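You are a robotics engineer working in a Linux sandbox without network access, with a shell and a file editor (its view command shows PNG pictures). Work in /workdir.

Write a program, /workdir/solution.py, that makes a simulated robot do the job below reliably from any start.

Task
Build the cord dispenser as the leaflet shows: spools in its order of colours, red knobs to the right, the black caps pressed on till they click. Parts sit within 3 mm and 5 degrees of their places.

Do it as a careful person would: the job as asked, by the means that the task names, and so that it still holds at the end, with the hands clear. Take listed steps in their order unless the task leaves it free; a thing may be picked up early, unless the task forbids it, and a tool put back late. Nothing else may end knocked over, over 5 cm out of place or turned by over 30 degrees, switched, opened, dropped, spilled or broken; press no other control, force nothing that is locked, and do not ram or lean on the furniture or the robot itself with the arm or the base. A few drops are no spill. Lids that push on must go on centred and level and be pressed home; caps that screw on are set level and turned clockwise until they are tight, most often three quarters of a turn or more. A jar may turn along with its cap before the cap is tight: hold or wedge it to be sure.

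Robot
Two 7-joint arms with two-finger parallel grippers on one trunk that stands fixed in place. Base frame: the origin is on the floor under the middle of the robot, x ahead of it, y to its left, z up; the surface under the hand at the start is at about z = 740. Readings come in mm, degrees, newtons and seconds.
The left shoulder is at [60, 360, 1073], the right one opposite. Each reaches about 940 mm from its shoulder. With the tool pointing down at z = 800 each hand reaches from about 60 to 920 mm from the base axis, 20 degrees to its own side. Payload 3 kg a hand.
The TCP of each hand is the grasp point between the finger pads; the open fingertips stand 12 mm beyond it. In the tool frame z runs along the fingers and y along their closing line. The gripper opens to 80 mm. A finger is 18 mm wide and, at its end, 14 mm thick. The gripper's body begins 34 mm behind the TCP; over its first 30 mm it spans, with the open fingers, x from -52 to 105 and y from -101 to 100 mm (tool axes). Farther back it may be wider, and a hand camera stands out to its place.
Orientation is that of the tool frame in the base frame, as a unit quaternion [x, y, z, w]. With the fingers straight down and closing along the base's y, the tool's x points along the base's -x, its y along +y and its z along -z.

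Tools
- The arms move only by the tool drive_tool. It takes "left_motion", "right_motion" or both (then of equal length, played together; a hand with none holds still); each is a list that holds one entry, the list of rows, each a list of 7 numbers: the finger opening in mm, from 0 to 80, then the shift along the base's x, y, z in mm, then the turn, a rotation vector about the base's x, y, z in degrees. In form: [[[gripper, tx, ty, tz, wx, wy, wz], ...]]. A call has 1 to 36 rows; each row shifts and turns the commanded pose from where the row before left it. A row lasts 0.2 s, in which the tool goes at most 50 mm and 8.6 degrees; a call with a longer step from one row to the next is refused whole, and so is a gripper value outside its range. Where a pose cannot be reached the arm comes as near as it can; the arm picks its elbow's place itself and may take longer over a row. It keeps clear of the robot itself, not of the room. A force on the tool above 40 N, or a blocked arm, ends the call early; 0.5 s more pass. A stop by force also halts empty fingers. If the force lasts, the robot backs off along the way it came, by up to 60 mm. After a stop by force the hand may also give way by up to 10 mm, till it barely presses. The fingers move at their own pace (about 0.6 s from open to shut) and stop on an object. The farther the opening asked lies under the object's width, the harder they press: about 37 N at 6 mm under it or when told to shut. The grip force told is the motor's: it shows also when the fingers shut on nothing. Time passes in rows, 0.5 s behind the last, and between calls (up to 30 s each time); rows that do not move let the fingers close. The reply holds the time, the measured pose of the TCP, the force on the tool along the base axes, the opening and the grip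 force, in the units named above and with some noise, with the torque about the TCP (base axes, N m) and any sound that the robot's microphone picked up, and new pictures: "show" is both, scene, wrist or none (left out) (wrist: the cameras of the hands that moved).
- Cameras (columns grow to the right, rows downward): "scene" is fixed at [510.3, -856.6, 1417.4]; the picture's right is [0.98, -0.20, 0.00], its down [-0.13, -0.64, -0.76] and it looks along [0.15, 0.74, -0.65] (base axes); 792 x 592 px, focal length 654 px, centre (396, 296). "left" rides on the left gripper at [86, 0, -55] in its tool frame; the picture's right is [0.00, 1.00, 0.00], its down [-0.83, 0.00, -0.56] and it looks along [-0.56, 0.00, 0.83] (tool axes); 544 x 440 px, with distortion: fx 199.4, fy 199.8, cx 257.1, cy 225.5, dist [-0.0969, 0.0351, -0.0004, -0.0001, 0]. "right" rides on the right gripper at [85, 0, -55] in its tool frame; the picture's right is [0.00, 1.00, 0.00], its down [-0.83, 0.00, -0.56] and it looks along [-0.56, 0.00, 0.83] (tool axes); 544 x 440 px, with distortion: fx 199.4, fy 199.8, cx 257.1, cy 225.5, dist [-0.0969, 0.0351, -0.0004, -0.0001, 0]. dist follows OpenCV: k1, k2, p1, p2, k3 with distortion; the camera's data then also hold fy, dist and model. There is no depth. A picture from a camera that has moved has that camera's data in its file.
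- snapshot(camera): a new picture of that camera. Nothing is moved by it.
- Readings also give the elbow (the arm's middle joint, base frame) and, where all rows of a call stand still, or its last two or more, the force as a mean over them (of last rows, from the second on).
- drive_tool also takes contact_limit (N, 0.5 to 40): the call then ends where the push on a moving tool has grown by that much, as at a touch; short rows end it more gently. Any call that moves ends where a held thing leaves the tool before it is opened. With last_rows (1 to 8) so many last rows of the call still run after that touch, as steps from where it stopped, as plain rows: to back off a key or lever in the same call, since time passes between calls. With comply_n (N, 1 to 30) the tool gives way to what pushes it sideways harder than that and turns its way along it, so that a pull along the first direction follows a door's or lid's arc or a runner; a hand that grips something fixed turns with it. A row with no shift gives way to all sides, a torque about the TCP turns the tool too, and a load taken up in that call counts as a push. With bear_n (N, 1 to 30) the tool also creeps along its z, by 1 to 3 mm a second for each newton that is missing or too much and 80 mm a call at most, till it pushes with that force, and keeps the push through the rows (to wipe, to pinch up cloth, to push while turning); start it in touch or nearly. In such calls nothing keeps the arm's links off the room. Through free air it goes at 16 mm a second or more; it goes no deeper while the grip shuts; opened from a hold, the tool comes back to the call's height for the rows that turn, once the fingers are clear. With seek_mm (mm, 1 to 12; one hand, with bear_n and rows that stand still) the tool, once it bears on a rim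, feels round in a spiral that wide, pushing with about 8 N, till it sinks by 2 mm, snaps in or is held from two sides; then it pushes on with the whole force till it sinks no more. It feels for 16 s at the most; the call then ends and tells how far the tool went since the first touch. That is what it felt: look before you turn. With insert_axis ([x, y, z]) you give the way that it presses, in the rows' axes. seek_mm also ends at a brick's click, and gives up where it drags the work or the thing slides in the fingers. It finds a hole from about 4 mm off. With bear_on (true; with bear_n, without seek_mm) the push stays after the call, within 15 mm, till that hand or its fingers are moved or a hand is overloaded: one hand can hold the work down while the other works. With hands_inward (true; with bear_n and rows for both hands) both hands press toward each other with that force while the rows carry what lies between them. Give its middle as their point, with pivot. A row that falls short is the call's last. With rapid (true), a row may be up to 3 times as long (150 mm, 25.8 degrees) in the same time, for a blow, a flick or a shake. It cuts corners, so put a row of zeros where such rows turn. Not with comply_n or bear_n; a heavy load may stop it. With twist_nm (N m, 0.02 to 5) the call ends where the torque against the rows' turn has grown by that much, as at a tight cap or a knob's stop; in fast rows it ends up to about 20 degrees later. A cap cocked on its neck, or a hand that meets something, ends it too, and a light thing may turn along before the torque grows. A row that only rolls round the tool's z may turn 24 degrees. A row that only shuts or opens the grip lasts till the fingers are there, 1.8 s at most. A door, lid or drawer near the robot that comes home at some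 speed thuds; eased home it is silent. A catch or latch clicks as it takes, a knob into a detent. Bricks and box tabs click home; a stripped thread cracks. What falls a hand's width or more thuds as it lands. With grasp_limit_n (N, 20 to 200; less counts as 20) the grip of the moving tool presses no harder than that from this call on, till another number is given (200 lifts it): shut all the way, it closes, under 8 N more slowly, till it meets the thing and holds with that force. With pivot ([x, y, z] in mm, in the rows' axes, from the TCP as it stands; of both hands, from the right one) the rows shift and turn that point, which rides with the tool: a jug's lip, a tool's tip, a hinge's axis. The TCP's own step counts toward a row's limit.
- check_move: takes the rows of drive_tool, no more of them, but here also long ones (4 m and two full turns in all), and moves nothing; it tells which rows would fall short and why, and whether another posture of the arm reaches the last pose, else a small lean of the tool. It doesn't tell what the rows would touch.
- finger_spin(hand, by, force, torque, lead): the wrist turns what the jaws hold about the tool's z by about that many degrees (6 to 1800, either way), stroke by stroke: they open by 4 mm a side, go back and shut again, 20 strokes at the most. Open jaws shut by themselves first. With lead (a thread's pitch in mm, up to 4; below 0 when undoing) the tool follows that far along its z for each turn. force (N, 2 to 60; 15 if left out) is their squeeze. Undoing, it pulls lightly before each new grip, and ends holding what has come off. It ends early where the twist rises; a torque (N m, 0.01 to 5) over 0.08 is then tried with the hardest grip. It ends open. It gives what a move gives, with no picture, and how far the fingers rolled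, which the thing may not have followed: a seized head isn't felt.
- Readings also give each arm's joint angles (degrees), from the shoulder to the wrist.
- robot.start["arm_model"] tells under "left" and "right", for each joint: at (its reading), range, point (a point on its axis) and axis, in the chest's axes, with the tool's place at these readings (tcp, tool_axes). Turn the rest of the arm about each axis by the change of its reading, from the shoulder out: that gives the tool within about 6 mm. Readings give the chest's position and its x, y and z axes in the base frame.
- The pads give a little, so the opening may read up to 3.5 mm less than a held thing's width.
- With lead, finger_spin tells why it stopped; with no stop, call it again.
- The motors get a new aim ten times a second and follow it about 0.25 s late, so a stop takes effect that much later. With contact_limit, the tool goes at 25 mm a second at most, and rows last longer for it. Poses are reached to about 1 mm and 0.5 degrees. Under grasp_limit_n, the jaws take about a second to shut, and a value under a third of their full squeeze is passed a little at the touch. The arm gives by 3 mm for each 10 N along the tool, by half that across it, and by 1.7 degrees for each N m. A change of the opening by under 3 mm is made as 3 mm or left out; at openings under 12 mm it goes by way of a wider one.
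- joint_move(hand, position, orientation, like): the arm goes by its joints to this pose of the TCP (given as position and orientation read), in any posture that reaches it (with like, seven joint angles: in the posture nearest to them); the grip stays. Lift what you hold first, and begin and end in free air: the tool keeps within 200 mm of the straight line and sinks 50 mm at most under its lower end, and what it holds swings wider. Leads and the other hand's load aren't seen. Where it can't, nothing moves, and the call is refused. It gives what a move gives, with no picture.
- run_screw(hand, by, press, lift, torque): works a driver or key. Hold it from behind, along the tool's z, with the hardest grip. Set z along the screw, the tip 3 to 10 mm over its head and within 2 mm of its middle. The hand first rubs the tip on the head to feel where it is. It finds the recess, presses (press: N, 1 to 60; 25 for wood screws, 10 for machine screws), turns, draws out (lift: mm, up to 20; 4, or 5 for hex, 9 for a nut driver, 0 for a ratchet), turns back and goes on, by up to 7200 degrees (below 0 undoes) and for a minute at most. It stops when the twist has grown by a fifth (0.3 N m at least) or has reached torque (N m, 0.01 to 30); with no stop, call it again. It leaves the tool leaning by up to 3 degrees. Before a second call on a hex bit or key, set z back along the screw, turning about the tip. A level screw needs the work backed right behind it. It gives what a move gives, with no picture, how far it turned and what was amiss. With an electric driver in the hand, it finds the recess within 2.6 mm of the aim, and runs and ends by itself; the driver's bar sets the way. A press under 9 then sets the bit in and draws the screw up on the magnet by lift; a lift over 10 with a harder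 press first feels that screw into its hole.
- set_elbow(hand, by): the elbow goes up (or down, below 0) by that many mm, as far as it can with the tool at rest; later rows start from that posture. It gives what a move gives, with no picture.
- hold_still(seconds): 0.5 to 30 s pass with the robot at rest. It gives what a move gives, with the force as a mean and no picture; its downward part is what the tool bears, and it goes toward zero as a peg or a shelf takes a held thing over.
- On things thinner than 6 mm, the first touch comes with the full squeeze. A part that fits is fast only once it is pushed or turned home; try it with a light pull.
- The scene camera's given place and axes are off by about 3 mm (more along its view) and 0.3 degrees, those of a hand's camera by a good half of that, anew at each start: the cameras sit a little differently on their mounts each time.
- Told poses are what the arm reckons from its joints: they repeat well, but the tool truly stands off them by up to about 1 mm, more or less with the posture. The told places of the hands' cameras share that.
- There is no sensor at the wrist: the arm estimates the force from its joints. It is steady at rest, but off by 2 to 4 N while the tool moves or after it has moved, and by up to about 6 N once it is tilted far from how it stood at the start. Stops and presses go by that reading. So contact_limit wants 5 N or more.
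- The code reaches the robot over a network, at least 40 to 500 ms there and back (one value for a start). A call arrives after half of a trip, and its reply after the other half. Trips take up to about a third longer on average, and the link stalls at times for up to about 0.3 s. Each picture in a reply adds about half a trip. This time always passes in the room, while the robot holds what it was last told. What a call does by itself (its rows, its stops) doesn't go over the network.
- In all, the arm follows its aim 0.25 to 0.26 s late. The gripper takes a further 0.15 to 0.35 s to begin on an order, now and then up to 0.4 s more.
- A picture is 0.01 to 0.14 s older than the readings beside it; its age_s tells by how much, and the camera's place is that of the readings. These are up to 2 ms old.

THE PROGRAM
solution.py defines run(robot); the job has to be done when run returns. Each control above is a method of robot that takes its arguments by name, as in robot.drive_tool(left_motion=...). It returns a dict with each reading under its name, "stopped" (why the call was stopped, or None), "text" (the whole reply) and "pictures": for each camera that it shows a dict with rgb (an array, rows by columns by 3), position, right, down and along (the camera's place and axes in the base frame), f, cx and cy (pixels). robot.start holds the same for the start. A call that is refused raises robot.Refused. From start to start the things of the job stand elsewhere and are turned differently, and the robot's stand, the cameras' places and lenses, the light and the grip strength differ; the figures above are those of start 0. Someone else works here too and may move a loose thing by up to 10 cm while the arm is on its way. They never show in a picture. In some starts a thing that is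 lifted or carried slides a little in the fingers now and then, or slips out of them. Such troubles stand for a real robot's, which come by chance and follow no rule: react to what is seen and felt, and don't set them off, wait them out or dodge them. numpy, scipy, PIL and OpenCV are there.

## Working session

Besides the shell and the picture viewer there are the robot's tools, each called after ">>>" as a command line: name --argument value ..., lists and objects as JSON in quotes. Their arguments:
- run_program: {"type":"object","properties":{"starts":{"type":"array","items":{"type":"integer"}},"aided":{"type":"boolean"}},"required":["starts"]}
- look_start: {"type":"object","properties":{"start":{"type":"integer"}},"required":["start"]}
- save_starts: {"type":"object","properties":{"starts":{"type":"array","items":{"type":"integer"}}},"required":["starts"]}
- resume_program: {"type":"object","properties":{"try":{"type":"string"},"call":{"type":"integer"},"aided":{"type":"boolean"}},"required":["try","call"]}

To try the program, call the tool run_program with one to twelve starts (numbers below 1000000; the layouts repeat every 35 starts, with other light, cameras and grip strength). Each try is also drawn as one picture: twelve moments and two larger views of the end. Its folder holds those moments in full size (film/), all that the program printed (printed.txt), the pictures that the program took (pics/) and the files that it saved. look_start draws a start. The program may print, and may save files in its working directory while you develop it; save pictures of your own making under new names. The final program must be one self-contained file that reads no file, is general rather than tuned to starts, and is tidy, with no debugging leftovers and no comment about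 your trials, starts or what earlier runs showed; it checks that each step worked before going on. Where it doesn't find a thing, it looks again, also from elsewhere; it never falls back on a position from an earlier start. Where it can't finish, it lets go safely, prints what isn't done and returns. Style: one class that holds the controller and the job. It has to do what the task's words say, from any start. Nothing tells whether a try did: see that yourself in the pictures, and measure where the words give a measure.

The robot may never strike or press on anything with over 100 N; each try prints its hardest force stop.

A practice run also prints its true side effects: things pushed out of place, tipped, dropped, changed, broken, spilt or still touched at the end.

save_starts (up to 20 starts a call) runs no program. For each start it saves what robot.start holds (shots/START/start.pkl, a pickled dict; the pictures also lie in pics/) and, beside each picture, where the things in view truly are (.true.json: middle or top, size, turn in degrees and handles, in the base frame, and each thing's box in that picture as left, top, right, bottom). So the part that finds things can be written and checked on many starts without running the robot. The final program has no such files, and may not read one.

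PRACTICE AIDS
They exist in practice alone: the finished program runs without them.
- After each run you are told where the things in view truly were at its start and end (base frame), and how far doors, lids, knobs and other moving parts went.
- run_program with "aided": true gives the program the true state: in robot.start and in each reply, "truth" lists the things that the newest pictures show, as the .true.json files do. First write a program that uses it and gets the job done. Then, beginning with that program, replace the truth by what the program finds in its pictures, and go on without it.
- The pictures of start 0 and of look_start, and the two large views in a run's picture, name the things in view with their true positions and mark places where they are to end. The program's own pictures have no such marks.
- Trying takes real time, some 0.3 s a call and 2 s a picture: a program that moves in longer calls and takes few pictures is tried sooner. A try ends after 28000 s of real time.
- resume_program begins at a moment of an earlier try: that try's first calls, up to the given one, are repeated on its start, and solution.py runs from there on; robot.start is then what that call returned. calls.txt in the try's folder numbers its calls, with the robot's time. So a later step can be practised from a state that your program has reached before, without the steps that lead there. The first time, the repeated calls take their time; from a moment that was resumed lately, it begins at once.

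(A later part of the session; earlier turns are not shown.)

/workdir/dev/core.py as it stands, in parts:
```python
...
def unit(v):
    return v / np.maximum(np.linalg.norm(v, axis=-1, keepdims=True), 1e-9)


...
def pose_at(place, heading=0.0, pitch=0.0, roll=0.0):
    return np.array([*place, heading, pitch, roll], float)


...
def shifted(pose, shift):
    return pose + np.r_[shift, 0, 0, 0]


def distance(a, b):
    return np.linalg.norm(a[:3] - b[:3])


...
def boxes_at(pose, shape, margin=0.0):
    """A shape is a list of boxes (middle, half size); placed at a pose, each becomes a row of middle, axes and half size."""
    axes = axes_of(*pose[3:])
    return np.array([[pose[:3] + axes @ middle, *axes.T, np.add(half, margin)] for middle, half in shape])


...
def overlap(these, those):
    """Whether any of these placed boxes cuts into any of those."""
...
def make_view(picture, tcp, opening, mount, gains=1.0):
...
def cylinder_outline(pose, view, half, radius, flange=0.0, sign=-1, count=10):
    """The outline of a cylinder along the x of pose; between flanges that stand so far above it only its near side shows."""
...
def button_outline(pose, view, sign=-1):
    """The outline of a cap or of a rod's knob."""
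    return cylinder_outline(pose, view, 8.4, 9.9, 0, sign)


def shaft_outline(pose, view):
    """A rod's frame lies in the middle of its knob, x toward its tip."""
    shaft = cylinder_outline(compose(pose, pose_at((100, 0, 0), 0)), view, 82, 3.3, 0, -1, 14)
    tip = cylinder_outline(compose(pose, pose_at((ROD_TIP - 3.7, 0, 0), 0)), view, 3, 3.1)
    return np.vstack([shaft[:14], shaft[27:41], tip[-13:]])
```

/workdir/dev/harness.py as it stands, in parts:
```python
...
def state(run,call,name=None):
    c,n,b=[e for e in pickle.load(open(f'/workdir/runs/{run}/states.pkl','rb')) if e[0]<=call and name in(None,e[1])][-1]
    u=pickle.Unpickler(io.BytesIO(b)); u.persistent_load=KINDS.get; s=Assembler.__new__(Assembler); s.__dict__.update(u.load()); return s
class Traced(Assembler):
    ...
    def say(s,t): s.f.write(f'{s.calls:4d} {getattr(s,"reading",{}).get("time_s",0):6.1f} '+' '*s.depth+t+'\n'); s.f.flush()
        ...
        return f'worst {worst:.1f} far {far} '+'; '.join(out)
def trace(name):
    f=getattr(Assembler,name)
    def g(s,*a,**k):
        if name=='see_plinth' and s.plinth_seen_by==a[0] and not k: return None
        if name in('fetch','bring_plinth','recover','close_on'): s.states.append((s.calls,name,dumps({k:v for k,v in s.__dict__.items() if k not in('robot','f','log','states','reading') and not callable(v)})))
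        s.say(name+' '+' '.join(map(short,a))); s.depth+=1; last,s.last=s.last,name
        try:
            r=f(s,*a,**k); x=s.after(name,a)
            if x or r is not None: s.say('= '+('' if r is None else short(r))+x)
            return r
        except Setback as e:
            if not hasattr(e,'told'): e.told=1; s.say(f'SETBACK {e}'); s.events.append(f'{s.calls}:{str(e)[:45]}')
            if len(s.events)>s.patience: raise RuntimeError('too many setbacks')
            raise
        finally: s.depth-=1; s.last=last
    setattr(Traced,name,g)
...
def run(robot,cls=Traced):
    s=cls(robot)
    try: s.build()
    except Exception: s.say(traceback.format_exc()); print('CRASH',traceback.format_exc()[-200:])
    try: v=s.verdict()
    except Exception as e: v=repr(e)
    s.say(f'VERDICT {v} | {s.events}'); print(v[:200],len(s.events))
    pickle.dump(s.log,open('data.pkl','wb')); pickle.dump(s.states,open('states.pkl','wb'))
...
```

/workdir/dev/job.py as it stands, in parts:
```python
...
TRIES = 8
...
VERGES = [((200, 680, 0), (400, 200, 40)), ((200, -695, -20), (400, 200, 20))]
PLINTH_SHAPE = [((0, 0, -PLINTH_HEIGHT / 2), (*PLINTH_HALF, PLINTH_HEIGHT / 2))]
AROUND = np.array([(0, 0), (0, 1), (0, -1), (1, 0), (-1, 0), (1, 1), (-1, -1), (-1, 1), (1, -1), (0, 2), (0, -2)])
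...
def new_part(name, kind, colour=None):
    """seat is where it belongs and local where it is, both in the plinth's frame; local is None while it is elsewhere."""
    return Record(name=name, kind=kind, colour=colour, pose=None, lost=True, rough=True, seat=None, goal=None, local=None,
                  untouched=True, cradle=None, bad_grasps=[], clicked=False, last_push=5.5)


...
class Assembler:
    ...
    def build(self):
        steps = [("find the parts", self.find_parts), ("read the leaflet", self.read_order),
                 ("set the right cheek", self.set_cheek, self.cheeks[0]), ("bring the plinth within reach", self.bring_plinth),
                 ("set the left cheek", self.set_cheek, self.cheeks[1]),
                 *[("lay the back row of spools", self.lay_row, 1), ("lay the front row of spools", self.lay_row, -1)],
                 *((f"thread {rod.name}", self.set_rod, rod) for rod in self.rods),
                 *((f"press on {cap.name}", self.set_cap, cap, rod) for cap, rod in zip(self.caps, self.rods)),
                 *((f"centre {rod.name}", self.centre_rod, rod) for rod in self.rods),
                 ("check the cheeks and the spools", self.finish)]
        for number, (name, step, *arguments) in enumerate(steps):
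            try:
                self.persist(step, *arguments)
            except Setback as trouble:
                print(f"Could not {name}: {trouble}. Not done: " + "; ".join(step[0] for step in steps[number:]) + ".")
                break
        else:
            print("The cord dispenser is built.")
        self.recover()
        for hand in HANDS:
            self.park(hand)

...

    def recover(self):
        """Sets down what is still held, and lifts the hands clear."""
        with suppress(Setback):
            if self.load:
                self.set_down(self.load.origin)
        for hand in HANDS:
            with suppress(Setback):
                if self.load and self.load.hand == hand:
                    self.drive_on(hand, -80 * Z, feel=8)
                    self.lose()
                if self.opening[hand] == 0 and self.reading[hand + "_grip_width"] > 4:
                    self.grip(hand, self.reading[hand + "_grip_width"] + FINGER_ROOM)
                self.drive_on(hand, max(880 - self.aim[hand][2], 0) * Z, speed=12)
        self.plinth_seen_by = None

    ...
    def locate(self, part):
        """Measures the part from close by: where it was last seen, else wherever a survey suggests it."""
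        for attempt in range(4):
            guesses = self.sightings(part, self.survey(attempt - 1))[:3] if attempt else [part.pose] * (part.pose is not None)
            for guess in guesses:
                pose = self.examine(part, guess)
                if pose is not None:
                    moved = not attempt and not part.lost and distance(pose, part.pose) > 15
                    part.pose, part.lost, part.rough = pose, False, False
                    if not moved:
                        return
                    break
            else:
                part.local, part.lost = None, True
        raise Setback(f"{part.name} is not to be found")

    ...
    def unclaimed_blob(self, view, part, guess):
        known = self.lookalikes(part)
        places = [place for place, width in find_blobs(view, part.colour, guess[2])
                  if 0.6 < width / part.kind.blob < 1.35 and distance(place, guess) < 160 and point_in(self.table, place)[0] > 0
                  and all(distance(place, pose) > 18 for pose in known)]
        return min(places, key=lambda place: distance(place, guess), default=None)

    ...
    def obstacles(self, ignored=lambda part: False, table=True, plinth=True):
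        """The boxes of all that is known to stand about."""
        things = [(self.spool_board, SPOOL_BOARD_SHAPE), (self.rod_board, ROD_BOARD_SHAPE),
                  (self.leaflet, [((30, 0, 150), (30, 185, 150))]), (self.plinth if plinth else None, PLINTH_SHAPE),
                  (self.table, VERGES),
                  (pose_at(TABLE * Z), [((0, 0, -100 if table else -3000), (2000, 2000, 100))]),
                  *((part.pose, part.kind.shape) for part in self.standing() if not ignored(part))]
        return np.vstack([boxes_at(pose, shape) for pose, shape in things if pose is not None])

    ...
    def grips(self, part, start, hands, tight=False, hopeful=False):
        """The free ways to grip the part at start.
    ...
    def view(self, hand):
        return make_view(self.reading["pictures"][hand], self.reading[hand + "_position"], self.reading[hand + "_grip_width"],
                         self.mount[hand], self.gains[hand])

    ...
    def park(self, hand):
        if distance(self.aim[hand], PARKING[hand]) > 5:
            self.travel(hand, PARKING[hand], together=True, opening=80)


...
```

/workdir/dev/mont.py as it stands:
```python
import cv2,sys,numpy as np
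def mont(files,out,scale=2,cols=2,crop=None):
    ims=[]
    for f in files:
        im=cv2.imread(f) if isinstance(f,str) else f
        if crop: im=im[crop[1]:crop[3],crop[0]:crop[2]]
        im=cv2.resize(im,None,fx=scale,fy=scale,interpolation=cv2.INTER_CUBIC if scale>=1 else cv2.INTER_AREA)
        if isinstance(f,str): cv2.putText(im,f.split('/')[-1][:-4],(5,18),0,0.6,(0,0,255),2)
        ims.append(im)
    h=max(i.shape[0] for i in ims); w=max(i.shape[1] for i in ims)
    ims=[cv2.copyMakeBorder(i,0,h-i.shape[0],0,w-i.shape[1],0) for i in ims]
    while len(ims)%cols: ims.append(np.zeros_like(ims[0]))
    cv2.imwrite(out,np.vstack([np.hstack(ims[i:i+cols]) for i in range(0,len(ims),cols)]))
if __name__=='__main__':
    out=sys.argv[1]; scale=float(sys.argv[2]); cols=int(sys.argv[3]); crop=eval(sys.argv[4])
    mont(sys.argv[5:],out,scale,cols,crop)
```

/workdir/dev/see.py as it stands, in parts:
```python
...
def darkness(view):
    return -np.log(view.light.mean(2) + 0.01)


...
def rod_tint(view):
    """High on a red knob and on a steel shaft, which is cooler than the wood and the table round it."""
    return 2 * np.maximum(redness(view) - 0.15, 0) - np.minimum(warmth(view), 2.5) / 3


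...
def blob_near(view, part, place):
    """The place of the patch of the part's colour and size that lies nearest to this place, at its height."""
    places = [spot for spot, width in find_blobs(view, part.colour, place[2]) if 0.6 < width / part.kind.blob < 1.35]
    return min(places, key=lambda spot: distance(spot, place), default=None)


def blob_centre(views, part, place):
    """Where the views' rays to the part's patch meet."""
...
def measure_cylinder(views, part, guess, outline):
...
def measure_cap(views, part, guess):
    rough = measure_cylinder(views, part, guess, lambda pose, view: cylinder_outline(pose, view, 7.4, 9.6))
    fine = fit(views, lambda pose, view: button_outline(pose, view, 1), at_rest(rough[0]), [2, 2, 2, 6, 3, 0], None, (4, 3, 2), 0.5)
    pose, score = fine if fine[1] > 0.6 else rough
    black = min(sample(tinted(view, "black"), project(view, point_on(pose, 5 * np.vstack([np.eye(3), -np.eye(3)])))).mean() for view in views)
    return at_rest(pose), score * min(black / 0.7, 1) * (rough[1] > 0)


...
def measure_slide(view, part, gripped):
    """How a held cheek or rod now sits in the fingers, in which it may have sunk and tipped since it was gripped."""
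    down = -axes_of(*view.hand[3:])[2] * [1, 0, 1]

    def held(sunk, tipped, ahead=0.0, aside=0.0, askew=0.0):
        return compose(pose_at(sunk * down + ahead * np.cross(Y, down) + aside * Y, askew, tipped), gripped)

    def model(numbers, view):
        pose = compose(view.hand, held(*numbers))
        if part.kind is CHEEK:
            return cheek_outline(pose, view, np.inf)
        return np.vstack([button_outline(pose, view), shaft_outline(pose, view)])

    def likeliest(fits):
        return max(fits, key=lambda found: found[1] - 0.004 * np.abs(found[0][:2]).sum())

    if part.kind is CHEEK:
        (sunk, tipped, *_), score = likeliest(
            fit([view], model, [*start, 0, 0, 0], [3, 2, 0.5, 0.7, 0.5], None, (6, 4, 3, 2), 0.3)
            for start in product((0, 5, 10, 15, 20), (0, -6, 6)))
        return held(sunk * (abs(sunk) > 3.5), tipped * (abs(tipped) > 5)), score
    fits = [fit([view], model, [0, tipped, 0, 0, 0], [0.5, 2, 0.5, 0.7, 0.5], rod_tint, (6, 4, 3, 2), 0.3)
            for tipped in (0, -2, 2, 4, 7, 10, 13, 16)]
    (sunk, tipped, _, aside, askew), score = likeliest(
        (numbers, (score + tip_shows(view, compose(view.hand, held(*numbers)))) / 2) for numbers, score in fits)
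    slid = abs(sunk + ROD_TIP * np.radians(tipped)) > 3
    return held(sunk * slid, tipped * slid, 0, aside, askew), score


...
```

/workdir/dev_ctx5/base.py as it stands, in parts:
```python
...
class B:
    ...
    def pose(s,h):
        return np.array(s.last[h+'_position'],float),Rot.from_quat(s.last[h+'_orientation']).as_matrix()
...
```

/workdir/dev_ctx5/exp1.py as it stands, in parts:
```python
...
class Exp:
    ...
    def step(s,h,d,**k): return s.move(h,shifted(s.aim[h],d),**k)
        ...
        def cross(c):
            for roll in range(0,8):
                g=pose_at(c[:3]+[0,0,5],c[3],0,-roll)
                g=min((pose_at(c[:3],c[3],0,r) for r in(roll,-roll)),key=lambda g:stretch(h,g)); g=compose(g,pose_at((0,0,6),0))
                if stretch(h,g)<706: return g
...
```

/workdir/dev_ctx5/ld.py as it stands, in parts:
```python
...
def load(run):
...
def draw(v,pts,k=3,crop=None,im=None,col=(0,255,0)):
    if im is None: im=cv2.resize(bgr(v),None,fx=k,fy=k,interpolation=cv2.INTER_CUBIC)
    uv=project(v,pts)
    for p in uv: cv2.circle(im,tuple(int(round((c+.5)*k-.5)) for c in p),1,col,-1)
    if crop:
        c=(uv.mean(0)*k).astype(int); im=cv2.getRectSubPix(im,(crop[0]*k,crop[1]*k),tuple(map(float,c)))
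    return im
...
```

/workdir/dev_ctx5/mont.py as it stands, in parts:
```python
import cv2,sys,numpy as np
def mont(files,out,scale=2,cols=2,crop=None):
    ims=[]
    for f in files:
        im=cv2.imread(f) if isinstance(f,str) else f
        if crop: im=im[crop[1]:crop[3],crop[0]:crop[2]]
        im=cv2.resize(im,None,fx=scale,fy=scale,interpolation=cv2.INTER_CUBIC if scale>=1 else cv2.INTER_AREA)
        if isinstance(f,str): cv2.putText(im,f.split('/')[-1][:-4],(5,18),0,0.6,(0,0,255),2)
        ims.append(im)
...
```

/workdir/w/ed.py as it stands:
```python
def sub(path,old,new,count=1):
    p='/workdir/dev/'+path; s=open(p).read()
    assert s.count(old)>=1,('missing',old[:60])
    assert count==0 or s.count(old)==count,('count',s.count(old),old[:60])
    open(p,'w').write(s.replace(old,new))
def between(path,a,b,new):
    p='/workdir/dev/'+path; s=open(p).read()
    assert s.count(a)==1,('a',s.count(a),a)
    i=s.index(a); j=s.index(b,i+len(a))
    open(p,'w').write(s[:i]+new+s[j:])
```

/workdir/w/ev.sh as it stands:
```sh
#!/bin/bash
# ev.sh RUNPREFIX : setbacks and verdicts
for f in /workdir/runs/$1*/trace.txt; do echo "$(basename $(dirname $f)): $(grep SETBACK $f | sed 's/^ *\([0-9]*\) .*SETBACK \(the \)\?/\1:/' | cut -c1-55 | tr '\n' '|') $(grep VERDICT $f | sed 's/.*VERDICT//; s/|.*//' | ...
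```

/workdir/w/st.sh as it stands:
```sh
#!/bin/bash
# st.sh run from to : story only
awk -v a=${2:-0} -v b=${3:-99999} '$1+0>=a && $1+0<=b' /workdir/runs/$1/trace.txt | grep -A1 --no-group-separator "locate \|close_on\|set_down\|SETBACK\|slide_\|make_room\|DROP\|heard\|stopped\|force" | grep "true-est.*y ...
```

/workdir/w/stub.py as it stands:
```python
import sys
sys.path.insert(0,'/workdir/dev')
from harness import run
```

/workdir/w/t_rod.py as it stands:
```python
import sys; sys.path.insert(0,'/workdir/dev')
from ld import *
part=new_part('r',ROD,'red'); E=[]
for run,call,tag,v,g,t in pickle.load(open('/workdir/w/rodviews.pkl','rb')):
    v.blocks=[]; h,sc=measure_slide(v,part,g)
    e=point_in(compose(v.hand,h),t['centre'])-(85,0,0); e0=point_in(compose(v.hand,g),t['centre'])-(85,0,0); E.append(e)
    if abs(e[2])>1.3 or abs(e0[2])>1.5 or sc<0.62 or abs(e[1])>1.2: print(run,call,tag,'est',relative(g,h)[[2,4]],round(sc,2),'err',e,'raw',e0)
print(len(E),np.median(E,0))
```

```bash
cd /workdir/w; python3 - <<'E'
from ed import *
sub('see.py','''        return np.vstack([button_outline(pose, view), shaft_outline(pose, view)])

    def likeliest''','''        return np.vstack([button_outline(pose, view, 0), shaft_outline(pose, view, 0)])

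    def channel(view):
        return np.dstack([rod_tint(view), darkness(view) / 2])

    def likeliest''')
sub('see.py',"[0.5, 2, 0.5, 0.7, 0.5], rod_tint, (6, 4, 3, 2), 0.3)","[0.5, 2, 0.5, 0.7, 0.5], channel, (6, 4, 3, 2), 0.3)")
sub('core.py','def shaft_outline(pose, view):','def shaft_outline(pose, view, sign=-1):')
sub('core.py','view, 82, 3.3, 0, -1, 14)','view, 82, 3.3, 0, sign, 14)')
sub('core.py','view, 3, 3.1)','view, 3, 3.1, 0, sign)')
E
cd ..; python3 w/t_rod.py; bash w/tr.sh 039_start9 405 452 210 | grep -v OFF
```

```text
023_start3 463 set_rod est [-0. -0.] 0.85 err [ 0.06  0.01 -2.  ] raw [ 0.06 -0.21 -2.  ]
025_start1 225 set_down est [-0.18  2.1 ] 0.79 err [-0.56 -0.21 -2.4 ] raw [-0.42 -0.93  0.51]
025_start1 250 set_down est [-0.31  2.32] 0.81 err [ 0.11 -0.06 -3.  ] raw [ 0.27 -0.48  0.14]
025_start3 282 set_down est [-0.69 -2.65] 0.9 err [-0.6   0.3   0.86] raw [-0.79 -0.1  -3.73]
028_start5 189 set_down est [0.3  1.63] 0.73 err [-0.03 -0.4  -2.37] raw [0.1  0.11 0.35]
036_start26 341 set_down est [ 0.62 -1.73] 0.94 err [-0.74 -0.08 -0.74] raw [-0.99  0.79 -2.67]
039_start1 262 set_down est [-1.15  4.78] 0.35 err [-1.07 -0.66 -8.38] raw [-0.2   0.18 -2.51]
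039_start22 308 set_rod est [-0.55 -0.82] 0.87 err [-0.56 -0.12 -0.34] raw [-0.63  0.17 -2.1 ]
039_start5 241 set_down est [ 0. -0.] 0.34 err [-0.84  0.24  1.34] raw [-0.84  0.35  1.34]
039_start9 270 set_rod est [-0.31 -2.16] 0.82 err [-0.93  0.17  0.33] raw [-1.15 -0.43 -3.16]
039_start9 325 set_down est [ 0. -0.] 0.4 err [ 0.97 -0.06 -1.87] raw [ 0.97  0.16 -1.87]
81 [ 0.11 -0.21  0.31]
 405 1155.5   span 191.0 F [-1.0, 1.5, -0.7] [0.3, -0.8, -0.6]
 406 1156.9   span 188.2 F [-0.7, 1.3, -0.6] [0.5, -3.7, -0.6]
 408 1160.2   SETBACK the cap has not clicked
 408 1160.2 recover 
 410 1162.7 set_cap first cap first rod
 410 1162.7  see_plinth left
 413 1171.6   = [v150 v151] plinth [687.9 -13.8 769.  -89.2] true-est [0.1 0.8 0.2] red [-45.7 -28.   14.5   0. ] orange [  0.4 -28.   14.5   0. ] yellow [ 45.2 -28.   14.5   0. ] green [-46.   28.   14.5   0. 
 413 1171.6  fetch first cap [left] [[-91.2 -28.   13.9   0.    0.    0. ] [-109.2  -28.    13.9    0.     0.     0. ]]
 413 1171.6   locate first cap
 416 1180.3     facing_bore left [698.9 133.2 752.4  73.1 -35.9   0. ]
 417 1182.8    =  [698.9 133.2 752.4 253.1  35.9   0. ] true-est [ 3.8 -4.6  7.9] yaw -178.0 tilt 90
 417 1182.8   make_room first cap
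 417 1182.8    locate second cap
 419 1190.6     survey 0
 422 1198.8      = [v158 v159 v160]
 429 1227.0     survey 1
 432 1236.8      = [v166 v167 v168]
 438 1257.9     survey 2
 441 1266.9      = [v174 v175 v176]
 448 1291.5     SETBACK the second cap is not to be found
 448 1291.5 recover 
 450 1295.0 set_cap first cap first rod
 450 1295.0  see_plinth left
```

```bash
cd /workdir; bash w/st.sh 039_start9 448 620 130 | head -30; cat > w/q.py <<'E'
import sys; sys.path.insert(0,'/workdir/dev')
from ld import *
from harness import state
D=pickle.load(open('/workdir/runs/039_start9/data.pkl','rb'))
s=state('039_start9',413)
for c in s.caps: print(c.pose,c.lost,c.rough,c.cradle)
ims=[]
for e in D:
    if 414<=e['call']<=417:
        r=e['read'];h=e['h']; v=make_view(e['pic'],r[h+'_position'],r[h+'_grip_width'],e['mount'],e['gains'])
        print(e['call'],[(t['centre'],t['yaw'],t['tilt']) for t in r['truth'] if 'cap' in t['name']])
        ims.append(draw(v,np.array([[698.9,133.2,752.4]]),2,(160,160)))
cv2.imwrite('/workdir/w/a.png',np.hstack(ims))
E
python3 w/q.py
```

```text
448 SETBACK the second cap is not to be found
456 close_on first cap plan(left [-1 0 8.3 0 0 0 ] at [694.9 136.9 770.7 -85.5 0 0 ] cost 1)
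480 left [659.1 92.3 787.3 -89 -0.3 -0.3] F [-0.5, 23.5, 2.7] w 0.0 right [662 -120.5 786.8 -89.8 0.9 -0.2] F [-0.4, -25.0, 4.2] w
514 SETBACK the second cap is not to be found
549 SETBACK the second cap is not to be found
585 SETBACK the second cap is not to be found
615 SETBACK the second cap is not to be found
[658.6  74.3 782.9 -89.1   0.    0. ] True False [695.7 219.5 762.5 -88.5   0.    0. ]
[695.7 135.4 761.  269.4   0.    0. ] False False None
414 [([466.0, 135.0, 9.0], -79.0, 0), ([695.0, 136.0, 761.0], -178.0, 90)]
415 [([466.0, 135.0, 9.0], -79.0, 0), ([695.0, 136.0, 761.0], -178.0, 90)]
416 [([466.0, 135.0, 9.0], -79.0, 0), ([695.0, 136.0, 761.0], -178.0, 90)]
417 [([466.0, 135.0, 9.0], -79.0, 0), ([695.0, 136.0, 761.0], -178.0, 90)]
```

View /workdir/w/a.png

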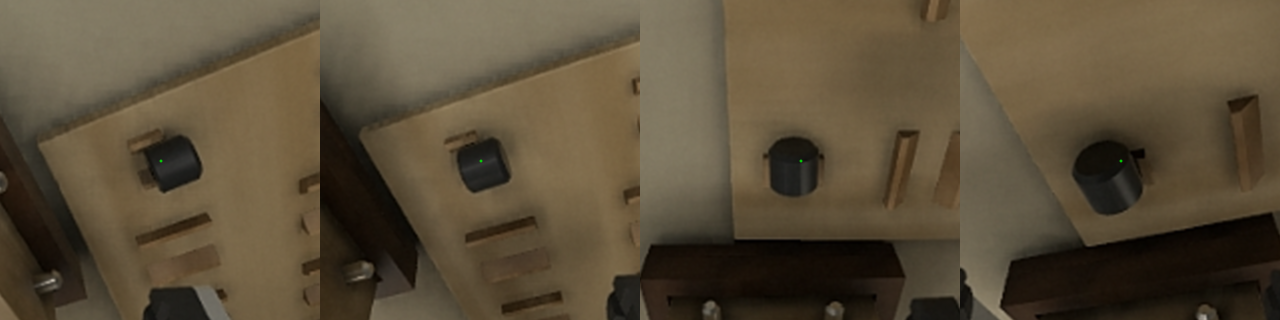

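```bash
cd /workdir; cat > w/q.py <<'E'
import sys; sys.path.insert(0,'/workdir/dev')
from ld import *
D=pickle.load(open('/workdir/runs/039_start9/data.pkl','rb'))
V=[]
for e in D:
    if 415<=e['call']<=416:
        r=e['read'];h=e['h']; V.append(make_view(e['pic'],r[h+'_position'],r[h+'_grip_width'],e['mount'],e['gains']))
part=new_part('c',CAP,'black')
for z in (782.9,762):
    g=pose_at((680,135,z),-89); p=blob_near(V[0],part,g[:3]); g=pose_at(p,-89); print(g,blob_centre(V,part,g[:3]))
    print(measure_cylinder(V,part,g,lambda pose, view: cylinder_outline(pose, view, 7.4, 9.6)),measure_cap(V,part,g))
E
python3 w/q.py; grep -n "measure \[v15[234]" runs/039_start9/trace.txt
```

```text
[682.   138.75 782.9  -89.     0.     0.  ] [696.05 134.86 761.57]
(array([695.02, 135.36, 761.24, -85.74,  -6.72,   0.  ]), np.float64(1.0)) (array([694.94, 135.82, 762.02, -86.12,   0.  ,   0.  ]), np.float64(0.9782608695652174))
[695.65 134.93 762.   -89.     0.     0.  ] [696.15 134.76 761.32]
(array([695.02, 135.37, 761.26, -85.7 ,  -6.72,   0.  ]), np.float64(1.0)) (array([694.94, 135.81, 762.01, -86.11,   0.  ,   0.  ]), np.float64(0.9782608695652174))
481: 416 1180.3     measure [v153 v154]  -> [[698.9 133.2 752.4  73.1 -35.9   0. ] 1.00]
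```

```bash
cd /workdir/w; python3 - <<'E'
from ed import *
sub('job.py','''and all(distance(place, pose) > 18 for pose in known)]''','''and all(np.linalg.norm(np.cross(pose[:3] - place, unit(place - view.eye))) > 15 for pose in known)]''')
sub('job.py','''                    part.pose, part.lost, part.rough = pose, False, False
                    if not moved:''','''                    part.pose, part.lost, part.rough = pose, False, False
                    while overlap(boxes_at(pose, part.kind.shape, 4), boxes_at(self.leaflet, LEAFLET_SHAPE)):
                        self.leaflet = shifted(self.leaflet, 2 * X)
                    if not moved:''')
sub('job.py','''(self.leaflet, [((30, 0, 150), (30, 185, 150))]),''','''(self.leaflet, LEAFLET_SHAPE),''')
sub('job.py','''PLINTH_SHAPE = [''','''LEAFLET_SHAPE = [((30, 0, 150), (30, 185, 150))]
PLINTH_SHAPE = [''')
E
cat > q.py <<'E'
import sys; sys.path.insert(0,'/workdir/dev')
from ld import *
from harness import state
S=pickle.load(open('/workdir/runs/039_start14/states.pkl','rb')); print([(c,n) for c,n,_ in S][-8:])
s=state('039_start14',9999,'fetch')
p=[p for p in s.spools.values() if p.pose[0]>850][0]; print(p.name,p.pose,s.leaflet,s.table)
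print(len(s.grips(p,p.pose,HANDS,tight=True)))
while overlap(boxes_at(p.pose, p.kind.shape, 4), boxes_at(s.leaflet, LEAFLET_SHAPE)): s.leaflet = shifted(s.leaflet, 2 * X)
print(s.leaflet,[(g.hand,g.pose) for g in s.grips(p,p.pose,HANDS,tight=True)])
s.leaflet=None
print([(g.hand,g.pose) for g in s.grips(p,p.pose,HANDS,tight=True)])
E
python3 q.py
```

```text
[(134, 'fetch'), (136, 'recover'), (140, 'bring_plinth'), (140, 'fetch'), (142, 'recover'), (146, 'bring_plinth'), (146, 'fetch'), (148, 'recover')]
the blue spool [891.2 -28.4 754.2  91.8   0.    0. ] [ 895.  -159.3  740.     0.   -30.     0. ] [ 530. -140.  740.    0.    0.    0.]
0
[ 911.  -159.3  740.     0.   -30.     0. ] []
[]
```

```bash
cd /workdir/w; python3 - <<'E'
from ed import *
between('job.py','''            try:
                self.persist(step, *arguments)''','''    def recover(self):''','''            trouble = self.persist(step, *arguments)
            if trouble:
                print(f"Could not {name}: {trouble}. Not done: " + "; ".join(step[0] for step in steps[number:]) + ".")
                break
        else:
            print("The cord dispenser is built.")
        self.recover()
        for hand in HANDS:
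            with suppress(Setback):
                self.park(hand)

    def persist(self, step, *arguments):
        """Tries a step until it works, clearing the hands after each failure. Gives what kept it from working, or None."""
        for _ in range(TRIES):
            try:
                step(*arguments)
                return None
            except Exception as error:
                trouble = error
                self.recover()
        return trouble

''')
sub('harness.py',"""raise RuntimeError('too many setbacks')
            raise
""","""raise Abort('too many setbacks')
            raise
        except Exception as e:
            if not hasattr(e,'told'): e.told=1; s.say('SETBACK BUG '+traceback.format_exc()); s.events.append(f'{s.calls}:BUG'); print('BUG',repr(e))
            raise
""")
sub('harness.py',"def trace(name):","class Abort(BaseException): pass\ndef trace(name):")
sub('harness.py',"except Exception: s.say(traceback.format_exc())","except (Exception,Abort): s.say(traceback.format_exc())",2)
E
cp stub.py ../solution.py; cd ..; python3 -c "import solution"
```

```text
(no output)
```

>>> run_program --starts '[35,37,39,41,43,45,47,50]' --aided true

```text
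start 35: the program ran to its end; ended at 766 s after 274 calls; force stops 1, the hardest at 41 N; side effects: none; picture: runs/043_start35/film.png
truly, at the start (base frame, mm): dispenser plinth middle [749.0, -135.0, 757.0], turned -86.0 degrees; dispenser cheek middle [783.0, -372.0, 781.0], turned -87.0 degrees; dispenser cheek middle [786.0, -452.0, 781.0], turned -87.0 degrees; cherry cord spool middle [767.0, 80.0, 765.0], turned 0.0 degrees; tangerine cord spool middle [705.0, 160.0, 765.0], turned 0.0 degrees; canary cord spool middle [829.0, 80.0, 765.0], turned 0.0 degrees; fern cord spool middle [705.0, 80.0, 765.0], turned 0.0 degrees; cobalt cord spool middle [829.0, 160.0, 765.0], turned 0.0 degrees; iris cord spool middle [767.0, 160.0, 765.0], turned 0.0 degrees; spool rod middle [634.0, -419.0, 767.0], turned -177.0 degrees; spool rod middle [689.0, -417.0, 767.0], turned -177.0 degrees; rod cap middle [644.0, 160.0, 761.0], turned 180.0 degrees; rod cap middle [644.0, 80.0, 761.0], turned 180.0 degrees; spool pack middle [622.0, 375.0, 759.0], turned -95.0 degrees; spool board middle [740.0, 120.0, 749.0], turned -90.0 degrees; rod board middle [730.0, -414.0, 753.0], turned -87.0 degrees
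truly, at the end (base frame, mm): dispenser plinth middle [648.0, -72.0, 757.0], turned -90.0 degrees; dispenser cheek middle [647.0, -147.0, 782.0], turned -90.0 degrees; dispenser cheek middle [648.0, 2.0, 782.0], turned -90.0 degrees; cherry cord spool middle [621.0, -27.0, 782.0], turned -1.0 degrees; tangerine cord spool middle [620.0, -74.0, 782.0], turned 180.0 degrees; canary cord spool middle [619.0, -119.0, 782.0], turned 180.0 degrees; fern cord spool middle [677.0, -27.0, 782.0], turned -1.0 degrees; cobalt cord spool middle [677.0, -74.0, 783.0], turned 180.0 degrees; iris cord spool middle [676.0, -119.0, 782.0], turned -2.0 degrees; spool rod middle [620.0, -76.0, 782.0], turned 180.0 degrees; spool rod middle [676.0, -76.0, 782.0], turned 180.0 degrees; rod cap middle [621.0, 17.0, 782.0], turned 180.0 degrees; rod cap middle [677.0, 17.0, 782.0], turned 179.0 degrees; spool pack middle [622.0, 469.0, 759.0], turned -86.0 degrees; spool pack middle [622.0, 375.0, 759.0], turned -95.0 degrees; calculator middle [350.0, -630.0, 810.0], turned 174.0 degrees
The cord dispenser is built.
worst 2.3 far 0  0

start 37: the program ran to its end; ended at 832 s after 319 calls; force stops 0; side effects: none; picture: runs/043_start37/film.png
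truly, at the start (base frame, mm): dispenser plinth middle [798.0, -148.0, 757.0], turned -112.0 degrees; dispenser cheek middle [846.0, -371.0, 781.0], turned -90.0 degrees; dispenser cheek middle [845.0, -451.0, 781.0], turned -90.0 degrees; cherry cord spool middle [817.0, 80.0, 765.0], turned 0.0 degrees; tangerine cord spool middle [755.0, 160.0, 765.0], turned 0.0 degrees; canary cord spool middle [879.0, 80.0, 765.0], turned 0.0 degrees; fern cord spool middle [755.0, 80.0, 765.0], turned 0.0 degrees; cobalt cord spool middle [879.0, 160.0, 765.0], turned 0.0 degrees; iris cord spool middle [817.0, 160.0, 765.0], turned 0.0 degrees; spool rod middle [695.0, -412.0, 767.0], turned 180.0 degrees; spool rod middle [750.0, -412.0, 767.0], turned 180.0 degrees; rod cap middle [694.0, 160.0, 761.0], turned 180.0 degrees; rod cap middle [694.0, 80.0, 761.0], turned 180.0 degrees; spool pack middle [672.0, 375.0, 759.0], turned -95.0 degrees; spool pack middle [760.0, 375.0, 759.0], turned -84.0 degrees; spool board middle [790.0, 120.0, 749.0], turned -90.0 degrees
truly, at the end (base frame, mm): dispenser plinth middle [662.0, -71.0, 757.0], turned -90.0 degrees; dispenser cheek middle [662.0, -145.0, 782.0], turned -90.0 degrees; dispenser cheek middle [662.0, 4.0, 782.0], turned -90.0 degrees; cherry cord spool middle [634.0, -25.0, 783.0], turned 0.0 degrees; tangerine cord spool middle [635.0, -73.0, 782.0], turned 0.0 degrees; canary cord spool middle [634.0, -117.0, 782.0], turned 0.0 degrees; fern cord spool middle [691.0, -26.0, 783.0], turned 0.0 degrees; cobalt cord spool middle [691.0, -72.0, 783.0], turned 0.0 degrees; iris cord spool middle [690.0, -117.0, 782.0], turned 180.0 degrees; spool rod middle [634.0, -74.0, 782.0], turned -180.0 degrees; spool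 rod middle [690.0, -74.0, 782.0], turned -180.0 degrees; rod cap middle [690.0, 19.0, 782.0], turned 0.0 degrees; rod cap middle [634.0, 19.0, 782.0], turned -180.0 degrees; calculator middle [400.0, -630.0, 810.0], turned 174.0 degrees; spool pack middle [672.0, 469.0, 759.0], turned -86.0 degrees; spool pack middle [672.0, 375.0, 759.0], turned -95.0 degrees
The cord dispenser is built.
worst 2.3 far 0  0

start 39: the program ran to its end; ended at 780 s after 306 calls; force stops 0; side effects: none; picture: runs/043_start39/film.png
truly, at the start (base frame, mm): dispenser plinth middle [787.0, -120.0, 757.0], turned -87.0 degrees; dispenser cheek middle [832.0, -356.0, 781.0], turned -86.0 degrees; dispenser cheek middle [837.0, -436.0, 781.0], turned -86.0 degrees; cherry cord spool middle [817.0, 80.0, 765.0], turned 0.0 degrees; tangerine cord spool middle [755.0, 160.0, 765.0], turned 0.0 degrees; canary cord spool middle [879.0, 80.0, 765.0], turned 0.0 degrees; fern cord spool middle [755.0, 80.0, 765.0], turned 0.0 degrees; cobalt cord spool middle [879.0, 160.0, 765.0], turned 0.0 degrees; iris cord spool middle [817.0, 160.0, 765.0], turned 0.0 degrees; spool rod middle [685.0, -406.0, 767.0], turned -176.0 degrees; spool rod middle [739.0, -403.0, 767.0], turned -176.0 degrees; rod cap middle [694.0, 160.0, 761.0], turned 180.0 degrees; rod cap middle [694.0, 80.0, 761.0], turned 180.0 degrees; spool pack middle [672.0, 375.0, 759.0], turned -95.0 degrees; rod board middle [780.0, -399.0, 753.0], turned -86.0 degrees; spool board middle [790.0, 120.0, 749.0], turned -90.0 degrees
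truly, at the end (base frame, mm): dispenser plinth middle [664.0, -72.0, 757.0], turned -90.0 degrees; dispenser cheek middle [663.0, -146.0, 782.0], turned -90.0 degrees; dispenser cheek middle [665.0, 3.0, 782.0], turned -90.0 degrees; cherry cord spool middle [636.0, -26.0, 783.0], turned 0.0 degrees; tangerine cord spool middle [637.0, -73.0, 782.0], turned -1.0 degrees; canary cord spool middle [635.0, -118.0, 782.0], turned -1.0 degrees; fern cord spool middle [693.0, -26.0, 783.0], turned 0.0 degrees; cobalt cord spool middle [692.0, -73.0, 782.0], turned 0.0 degrees; iris cord spool middle [691.0, -118.0, 783.0], turned -1.0 degrees; spool rod middle [636.0, -75.0, 782.0], turned 179.0 degrees; spool rod middle [692.0, -75.0, 782.0], turned 179.0 degrees; rod cap middle [693.0, 18.0, 782.0], turned 179.0 degrees; rod cap middle [637.0, 18.0, 782.0], turned 179.0 degrees; calculator middle [400.0, -630.0, 810.0], turned 174.0 degrees; spool pack middle [672.0, 469.0, 759.0], turned -86.0 degrees; spool pack middle [672.0, 375.0, 759.0], turned -95.0 degrees
The cord dispenser is built.
worst 1.8 far 0  0

start 41: the program ran to its end; ended at 957 s after 353 calls; force stops 0; side effects: none; picture: runs/043_start41/film.png
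truly, at the start (base frame, mm): dispenser plinth middle [749.0, -82.0, 757.0], turned -89.0 degrees; dispenser cheek middle [786.0, -319.0, 781.0], turned -90.0 degrees; dispenser cheek middle [786.0, -399.0, 781.0], turned -90.0 degrees; cherry cord spool middle [767.0, 130.0, 765.0], turned 0.0 degrees; tangerine cord spool middle [705.0, 210.0, 765.0], turned 0.0 degrees; canary cord spool middle [829.0, 130.0, 765.0], turned 0.0 degrees; fern cord spool middle [705.0, 130.0, 765.0], turned 0.0 degrees; cobalt cord spool middle [829.0, 210.0, 765.0], turned 0.0 degrees; iris cord spool middle [767.0, 210.0, 765.0], turned 0.0 degrees; spool rod middle [636.0, -360.0, 767.0], turned 180.0 degrees; spool rod middle [691.0, -360.0, 767.0], turned 180.0 degrees; rod cap middle [644.0, 210.0, 761.0], turned 180.0 degrees; rod cap middle [644.0, 130.0, 761.0], turned 180.0 degrees; spool board middle [740.0, 170.0, 749.0], turned -90.0 degrees; spool pack middle [622.0, 425.0, 759.0], turned -95.0 degrees; rod board middle [731.0, -359.0, 753.0], turned -90.0 degrees
truly, at the end (base frame, mm): dispenser plinth middle [672.0, -29.0, 757.0], turned -92.0 degrees; dispenser cheek middle [669.0, -103.0, 782.0], turned -92.0 degrees; dispenser cheek middle [674.0, 46.0, 782.0], turned -92.0 degrees; cherry cord spool middle [645.0, 19.0, 782.0], turned -2.0 degrees; tangerine cord spool middle [643.0, -29.0, 782.0], turned -2.0 degrees; canary cord spool middle [642.0, -74.0, 782.0], turned -2.0 degrees; fern cord spool middle [702.0, 17.0, 783.0], turned 42.0 degrees; cobalt cord spool middle [700.0, -31.0, 782.0], turned -2.0 degrees; iris cord spool middle [699.0, -76.0, 782.0], turned -2.0 degrees; spool rod middle [644.0, -32.0, 782.0], turned 178.0 degrees;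 spool rod middle [700.0, -32.0, 782.0], turned 178.0 degrees; rod cap middle [646.0, 61.0, 782.0], turned -2.0 degrees; rod cap middle [702.0, 61.0, 782.0], turned 178.0 degrees; spool pack middle [622.0, 425.0, 759.0], turned -95.0 degrees; calculator middle [350.0, -580.0, 810.0], turned 174.0 degrees; spool pack middle [622.0, 519.0, 759.0], turned -86.0 degrees
The cord dispenser is built.
worst 2.1 far 0 fern cord spool [-1.3  0.4  0.7] 44 1

start 43: the program ran to its end; ended at 778 s after 318 calls; force stops 0; side effects: none; picture: runs/043_start43/film.png
truly, at the start (base frame, mm): dispenser plinth middle [773.0, -81.0, 757.0], turned -105.0 degrees; dispenser cheek middle [814.0, -307.0, 781.0], turned -77.0 degrees; dispenser cheek middle [831.0, -385.0, 781.0], turned -77.0 degrees; cherry cord spool middle [817.0, 130.0, 765.0], turned 0.0 degrees; tangerine cord spool middle [755.0, 210.0, 765.0], turned 0.0 degrees; canary cord spool middle [879.0, 130.0, 765.0], turned 0.0 degrees; fern cord spool middle [755.0, 130.0, 765.0], turned 0.0 degrees; cobalt cord spool middle [879.0, 210.0, 765.0], turned 0.0 degrees; iris cord spool middle [817.0, 210.0, 765.0], turned 0.0 degrees; spool rod middle [676.0, -380.0, 767.0], turned -167.0 degrees; spool rod middle [730.0, -368.0, 767.0], turned -167.0 degrees; rod cap middle [694.0, 210.0, 761.0], turned 180.0 degrees; rod cap middle [694.0, 130.0, 761.0], turned 180.0 degrees; spool board middle [790.0, 170.0, 749.0], turned -90.0 degrees; spool pack middle [672.0, 425.0, 759.0], turned -95.0 degrees; spool pack middle [760.0, 425.0, 759.0], turned -84.0 degrees
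truly, at the end (base frame, mm): dispenser plinth middle [689.0, -19.0, 757.0], turned -90.0 degrees; dispenser cheek middle [689.0, -93.0, 782.0], turned -90.0 degrees; dispenser cheek middle [690.0, 56.0, 782.0], turned -90.0 degrees; cherry cord spool middle [662.0, 28.0, 782.0], turned 1.0 degrees; tangerine cord spool middle [662.0, -19.0, 782.0], turned 0.0 degrees; canary cord spool middle [661.0, -65.0, 782.0], turned 0.0 degrees; fern cord spool middle [718.0, 26.0, 782.0], turned 0.0 degrees; cobalt cord spool middle [717.0, -19.0, 783.0], turned 0.0 degrees; iris cord spool middle [717.0, -65.0, 783.0], turned 0.0 degrees; spool rod middle [661.0, -22.0, 782.0], turned 180.0 degrees; spool rod middle [717.0, -22.0, 782.0], turned 180.0 degrees; rod cap middle [662.0, 71.0, 782.0], turned 0.0 degrees; rod cap middle [718.0, 71.0, 782.0], turned 180.0 degrees; calculator middle [400.0, -580.0, 810.0], turned 174.0 degrees; rubber stamp middle [430.0, -700.0, 839.0], turned -172.0 degrees; spool pack middle [672.0, 425.0, 759.0], turned -95.0 degrees
The cord dispenser is built.
worst 1.8 far 0  1

start 45: the program ran to its end; ended at 759 s after 288 calls; force stops 0; side effects: none; picture: runs/043_start45/film.png
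truly, at the start (base frame, mm): dispenser plinth middle [743.0, -101.0, 757.0], turned -98.0 degrees; dispenser cheek middle [800.0, -327.0, 781.0], turned -95.0 degrees; dispenser cheek middle [793.0, -406.0, 781.0], turned -95.0 degrees; cherry cord spool middle [767.0, 130.0, 765.0], turned 0.0 degrees; tangerine cord spool middle [705.0, 210.0, 765.0], turned 0.0 degrees; canary cord spool middle [829.0, 130.0, 765.0], turned 0.0 degrees; fern cord spool middle [705.0, 130.0, 765.0], turned 0.0 degrees; cobalt cord spool middle [829.0, 210.0, 765.0], turned 0.0 degrees; iris cord spool middle [767.0, 210.0, 765.0], turned 0.0 degrees; spool rod middle [647.0, -354.0, 767.0], turned 175.0 degrees; spool rod middle [701.0, -359.0, 767.0], turned 175.0 degrees; rod cap middle [644.0, 210.0, 761.0], turned 180.0 degrees; rod cap middle [644.0, 130.0, 761.0], turned 180.0 degrees; spool pack middle [622.0, 519.0, 759.0], turned -86.0 degrees; spool pack middle [622.0, 425.0, 759.0], turned -95.0 degrees; spool pack middle [710.0, 519.0, 759.0], turned -92.0 degrees
truly, at the end (base frame, mm): dispenser plinth middle [674.0, -38.0, 757.0], turned -91.0 degrees; dispenser cheek middle [672.0, -113.0, 782.0], turned -91.0 degrees; dispenser cheek middle [675.0, 36.0, 782.0], turned -91.0 degrees; cherry cord spool middle [647.0, 7.0, 783.0], turned -1.0 degrees; tangerine cord spool middle [646.0, -39.0, 783.0], turned -2.0 degrees; canary cord spool middle [645.0, -84.0, 782.0], turned -1.0 degrees; fern cord spool middle [703.0, 7.0, 782.0], turned -1.0 degrees; cobalt cord spool middle [702.0, -39.0, 782.0], turned -1.0 degrees; iris cord spool middle [701.0, -85.0, 782.0], turned -1.0 degrees; spool rod middle [646.0, -42.0, 782.0], turned 179.0 degrees; spool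 rod middle [702.0, -43.0, 782.0], turned 179.0 degrees; rod cap middle [704.0, 50.0, 782.0], turned 179.0 degrees; rod cap middle [647.0, 51.0, 782.0], turned -1.0 degrees; spool pack middle [622.0, 425.0, 759.0], turned -95.0 degrees; calculator middle [350.0, -580.0, 810.0], turned 174.0 degrees; spool pack middle [622.0, 519.0, 759.0], turned -86.0 degrees
The cord dispenser is built.
worst 1.7 far 0  0

start 47: the program ran to its end; ended at 901 s after 364 calls; force stops 0; side effects: none; picture: runs/043_start47/film.png
truly, at the start (base frame, mm): dispenser plinth middle [719.0, -189.0, 757.0], turned -107.0 degrees; dispenser cheek middle [774.0, -411.0, 781.0], turned -85.0 degrees; dispenser cheek middle [781.0, -490.0, 781.0], turned -85.0 degrees; cherry cord spool middle [767.0, 30.0, 765.0], turned 0.0 degrees; tangerine cord spool middle [705.0, 110.0, 765.0], turned 0.0 degrees; canary cord spool middle [829.0, 30.0, 765.0], turned 0.0 degrees; fern cord spool middle [705.0, 30.0, 765.0], turned 0.0 degrees; cobalt cord spool middle [829.0, 110.0, 765.0], turned 0.0 degrees; iris cord spool middle [767.0, 110.0, 765.0], turned 0.0 degrees; spool rod middle [628.0, -464.0, 767.0], turned -175.0 degrees; spool rod middle [683.0, -460.0, 767.0], turned -175.0 degrees; rod cap middle [644.0, 110.0, 761.0], turned 180.0 degrees; rod cap middle [644.0, 30.0, 761.0], turned 180.0 degrees; rod board middle [723.0, -455.0, 753.0], turned -85.0 degrees; spool pack middle [622.0, 419.0, 759.0], turned -86.0 degrees; spool pack middle [622.0, 325.0, 759.0], turned -95.0 degrees
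truly, at the end (base frame, mm): dispenser plinth middle [613.0, -123.0, 757.0], turned -91.0 degrees; dispenser cheek middle [611.0, -197.0, 782.0], turned -91.0 degrees; dispenser cheek middle [615.0, -49.0, 782.0], turned -91.0 degrees; cherry cord spool middle [586.0, -76.0, 782.0], turned 177.0 degrees; tangerine cord spool middle [585.0, -124.0, 783.0], turned -1.0 degrees; canary cord spool middle [584.0, -169.0, 782.0], turned -1.0 degrees; fern cord spool middle [643.0, -79.0, 782.0], turned -1.0 degrees; cobalt cord spool middle [642.0, -125.0, 782.0], turned -1.0 degrees; iris cord spool middle [640.0, -170.0, 782.0], turned -1.0 degrees; spool rod middle [585.0, -126.0, 782.0], turned 179.0 degrees; spool rod middle [641.0, -128.0, 782.0], turned 179.0 degrees; rod cap middle [643.0, -35.0, 782.0], turned -1.0 degrees; rod cap middle [587.0, -33.0, 782.0], turned -1.0 degrees; spool pack middle [622.0, 419.0, 759.0], turned -86.0 degrees; spool pack middle [622.0, 325.0, 759.0], turned -95.0 degrees; spool pack middle [710.0, 419.0, 759.0], turned -92.0 degrees
The cord dispenser is built.
worst 1.8 far 0  2

start 50: the program ran to its end; ended at 832 s after 292 calls; force stops 1, the hardest at 40 N; side effects: none; picture: runs/043_start50/film.png
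truly, at the start (base frame, mm): dispenser plinth middle [713.0, -125.0, 757.0], turned -90.0 degrees; dispenser cheek middle [778.0, -362.0, 781.0], turned -86.0 degrees; dispenser cheek middle [784.0, -442.0, 781.0], turned -86.0 degrees; cherry cord spool middle [767.0, 80.0, 765.0], turned 0.0 degrees; tangerine cord spool middle [705.0, 160.0, 765.0], turned 0.0 degrees; canary cord spool middle [829.0, 80.0, 765.0], turned 0.0 degrees; fern cord spool middle [705.0, 80.0, 765.0], turned 0.0 degrees; cobalt cord spool middle [829.0, 160.0, 765.0], turned 0.0 degrees; iris cord spool middle [767.0, 160.0, 765.0], turned 0.0 degrees; spool rod middle [631.0, -414.0, 767.0], turned -176.0 degrees; spool rod middle [686.0, -410.0, 767.0], turned -176.0 degrees; rod cap middle [644.0, 160.0, 761.0], turned 180.0 degrees; rod cap middle [644.0, 80.0, 761.0], turned 180.0 degrees; spool pack middle [622.0, 375.0, 759.0], turned -95.0 degrees; spool pack middle [710.0, 375.0, 759.0], turned -84.0 degrees; spool board middle [740.0, 120.0, 749.0], turned -90.0 degrees
truly, at the end (base frame, mm): dispenser plinth middle [640.0, -81.0, 757.0], turned -90.0 degrees; dispenser cheek middle [640.0, -156.0, 782.0], turned -90.0 degrees; dispenser cheek middle [640.0, -7.0, 782.0], turned -90.0 degrees; cherry cord spool middle [613.0, -36.0, 782.0], turned 0.0 degrees; tangerine cord spool middle [612.0, -82.0, 783.0], turned 0.0 degrees; canary cord spool middle [612.0, -127.0, 782.0], turned 180.0 degrees; fern cord spool middle [669.0, -36.0, 782.0], turned 0.0 degrees; cobalt cord spool middle [668.0, -83.0, 782.0], turned 0.0 degrees; iris cord spool middle [669.0, -128.0, 782.0], turned 0.0 degrees; spool rod middle [612.0, -85.0, 782.0], turned 180.0 degrees; spool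 rod middle [668.0, -85.0, 782.0], turned 180.0 degrees; rod cap middle [668.0, 8.0, 782.0], turned 0.0 degrees; rod cap middle [612.0, 8.0, 782.0], turned 180.0 degrees; spool pack middle [622.0, 469.0, 759.0], turned -86.0 degrees; spool pack middle [622.0, 375.0, 759.0], turned -95.0 degrees; calculator middle [350.0, -630.0, 810.0], turned 174.0 degrees
The cord dispenser is built.
worst 2.0 far 0  0
```

```bash
cd /workdir; bash w/ev.sh 043; grep -h "over 40\|overload\|above\|too high\|force on the tool rose" runs/043_start35/trace.txt runs/043_start50/trace.txt | head -3; grep -n "stopped" runs/043_start35/trace.txt runs/043_start50/trace.txt | grep -v "changed by as" | cut -c1-330; for s in 35 37; do grep -A14 -B0 "^.\{12\}dispenser cheek" runs/043_start$s/trace.txt | head -12 | cut -c13-; done
```

```text
043_start35:   worst 2.3 far 0  
043_start37:   worst 2.3 far 0  
043_start39:   worst 1.8 far 0  
043_start41: 286:fingers did not get hold of the second cap|  worst 2.1 far 0 fern cord spool [-1.3  0.4  0.7] 44 
043_start43: 262:fingers did not get hold of the second cap|  worst 1.8 far 0  
043_start45:   worst 1.7 far 0  
043_start47: 219:rod does not go through|238:fingers did not get hold of the second rod|  worst 1.8 far 0  
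043_start50:   worst 2.0 far 0  
runs/043_start35/trace.txt:271: 222  646.0     left [621.9  34.5 786.3 -90.   -0.8   0. ] F [-1.4, 1.4, -1.2] w 0.0 right [ 620.2 -179.5  786.2  -91.8    0.6   -0.1] F [-0.8, -4.1, 0.1] w 0.0 stopped in row 3 (left hand): the force on the tool passed its limit a ['heard: snap']
runs/043_start50/trace.txt:278: 241  705.5     left [612.6  25.8 786.3 -89.5  -0.4  -0.2] F [0.0, 2.3, 0.7] w 10.0 right [ 611.9 -188.2  785.8  -91.5    1.    -0.8] F [-1.8, -3.1, 2.1] w 0.0 stopped in row 3 (left hand): the force on the tool passed its limit a ['heard: snap']
dispenser cheek [ 1.5 -1.   0.3] 0
dispenser cheek [-0.5  0.   0.3] 0
fern cord spool [ 0.7  1.  -0.3] 1.0
cobalt cord spool [2.  1.  0.7] 0
iris cord spool [ 1.3 -0.  -0.3] 2.0
cherry cord spool [ 0.7  1.  -0.3] 1.0
tangerine cord spool [ 2.   0.  -0.3] 0
canary cord spool [ 1.3 -1.  -0.3] 0
spool rod [0.2 0.  0.2] 0
spool rod [0.2 0.  0.2] 0
rod cap [0.2 1.  0.2] 1.0
rod cap [0.2 1.  0.2] 0
dispenser cheek [ 0.5 -0.   0.3] 0
dispenser cheek [-1.5  0.   0.3] 0
fern cord spool [0.7 1.  0.7] 0
cobalt cord spool [1.  1.  0.7] 0
iris cord spool [ 0.3 -0.  -0.3] 0
cherry cord spool [-0.3  0.   0.7] 0
tangerine cord spool [ 2.   1.  -0.3] 0
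canary cord spool [ 0.3 -0.  -0.3] 0
spool rod [-0.8  0.   0.2] 0
spool rod [-0.8  0.   0.2] 0
rod cap [-0.8  0.   0.2] 0
rod cap [-0.8  0.   0.2] 0
```

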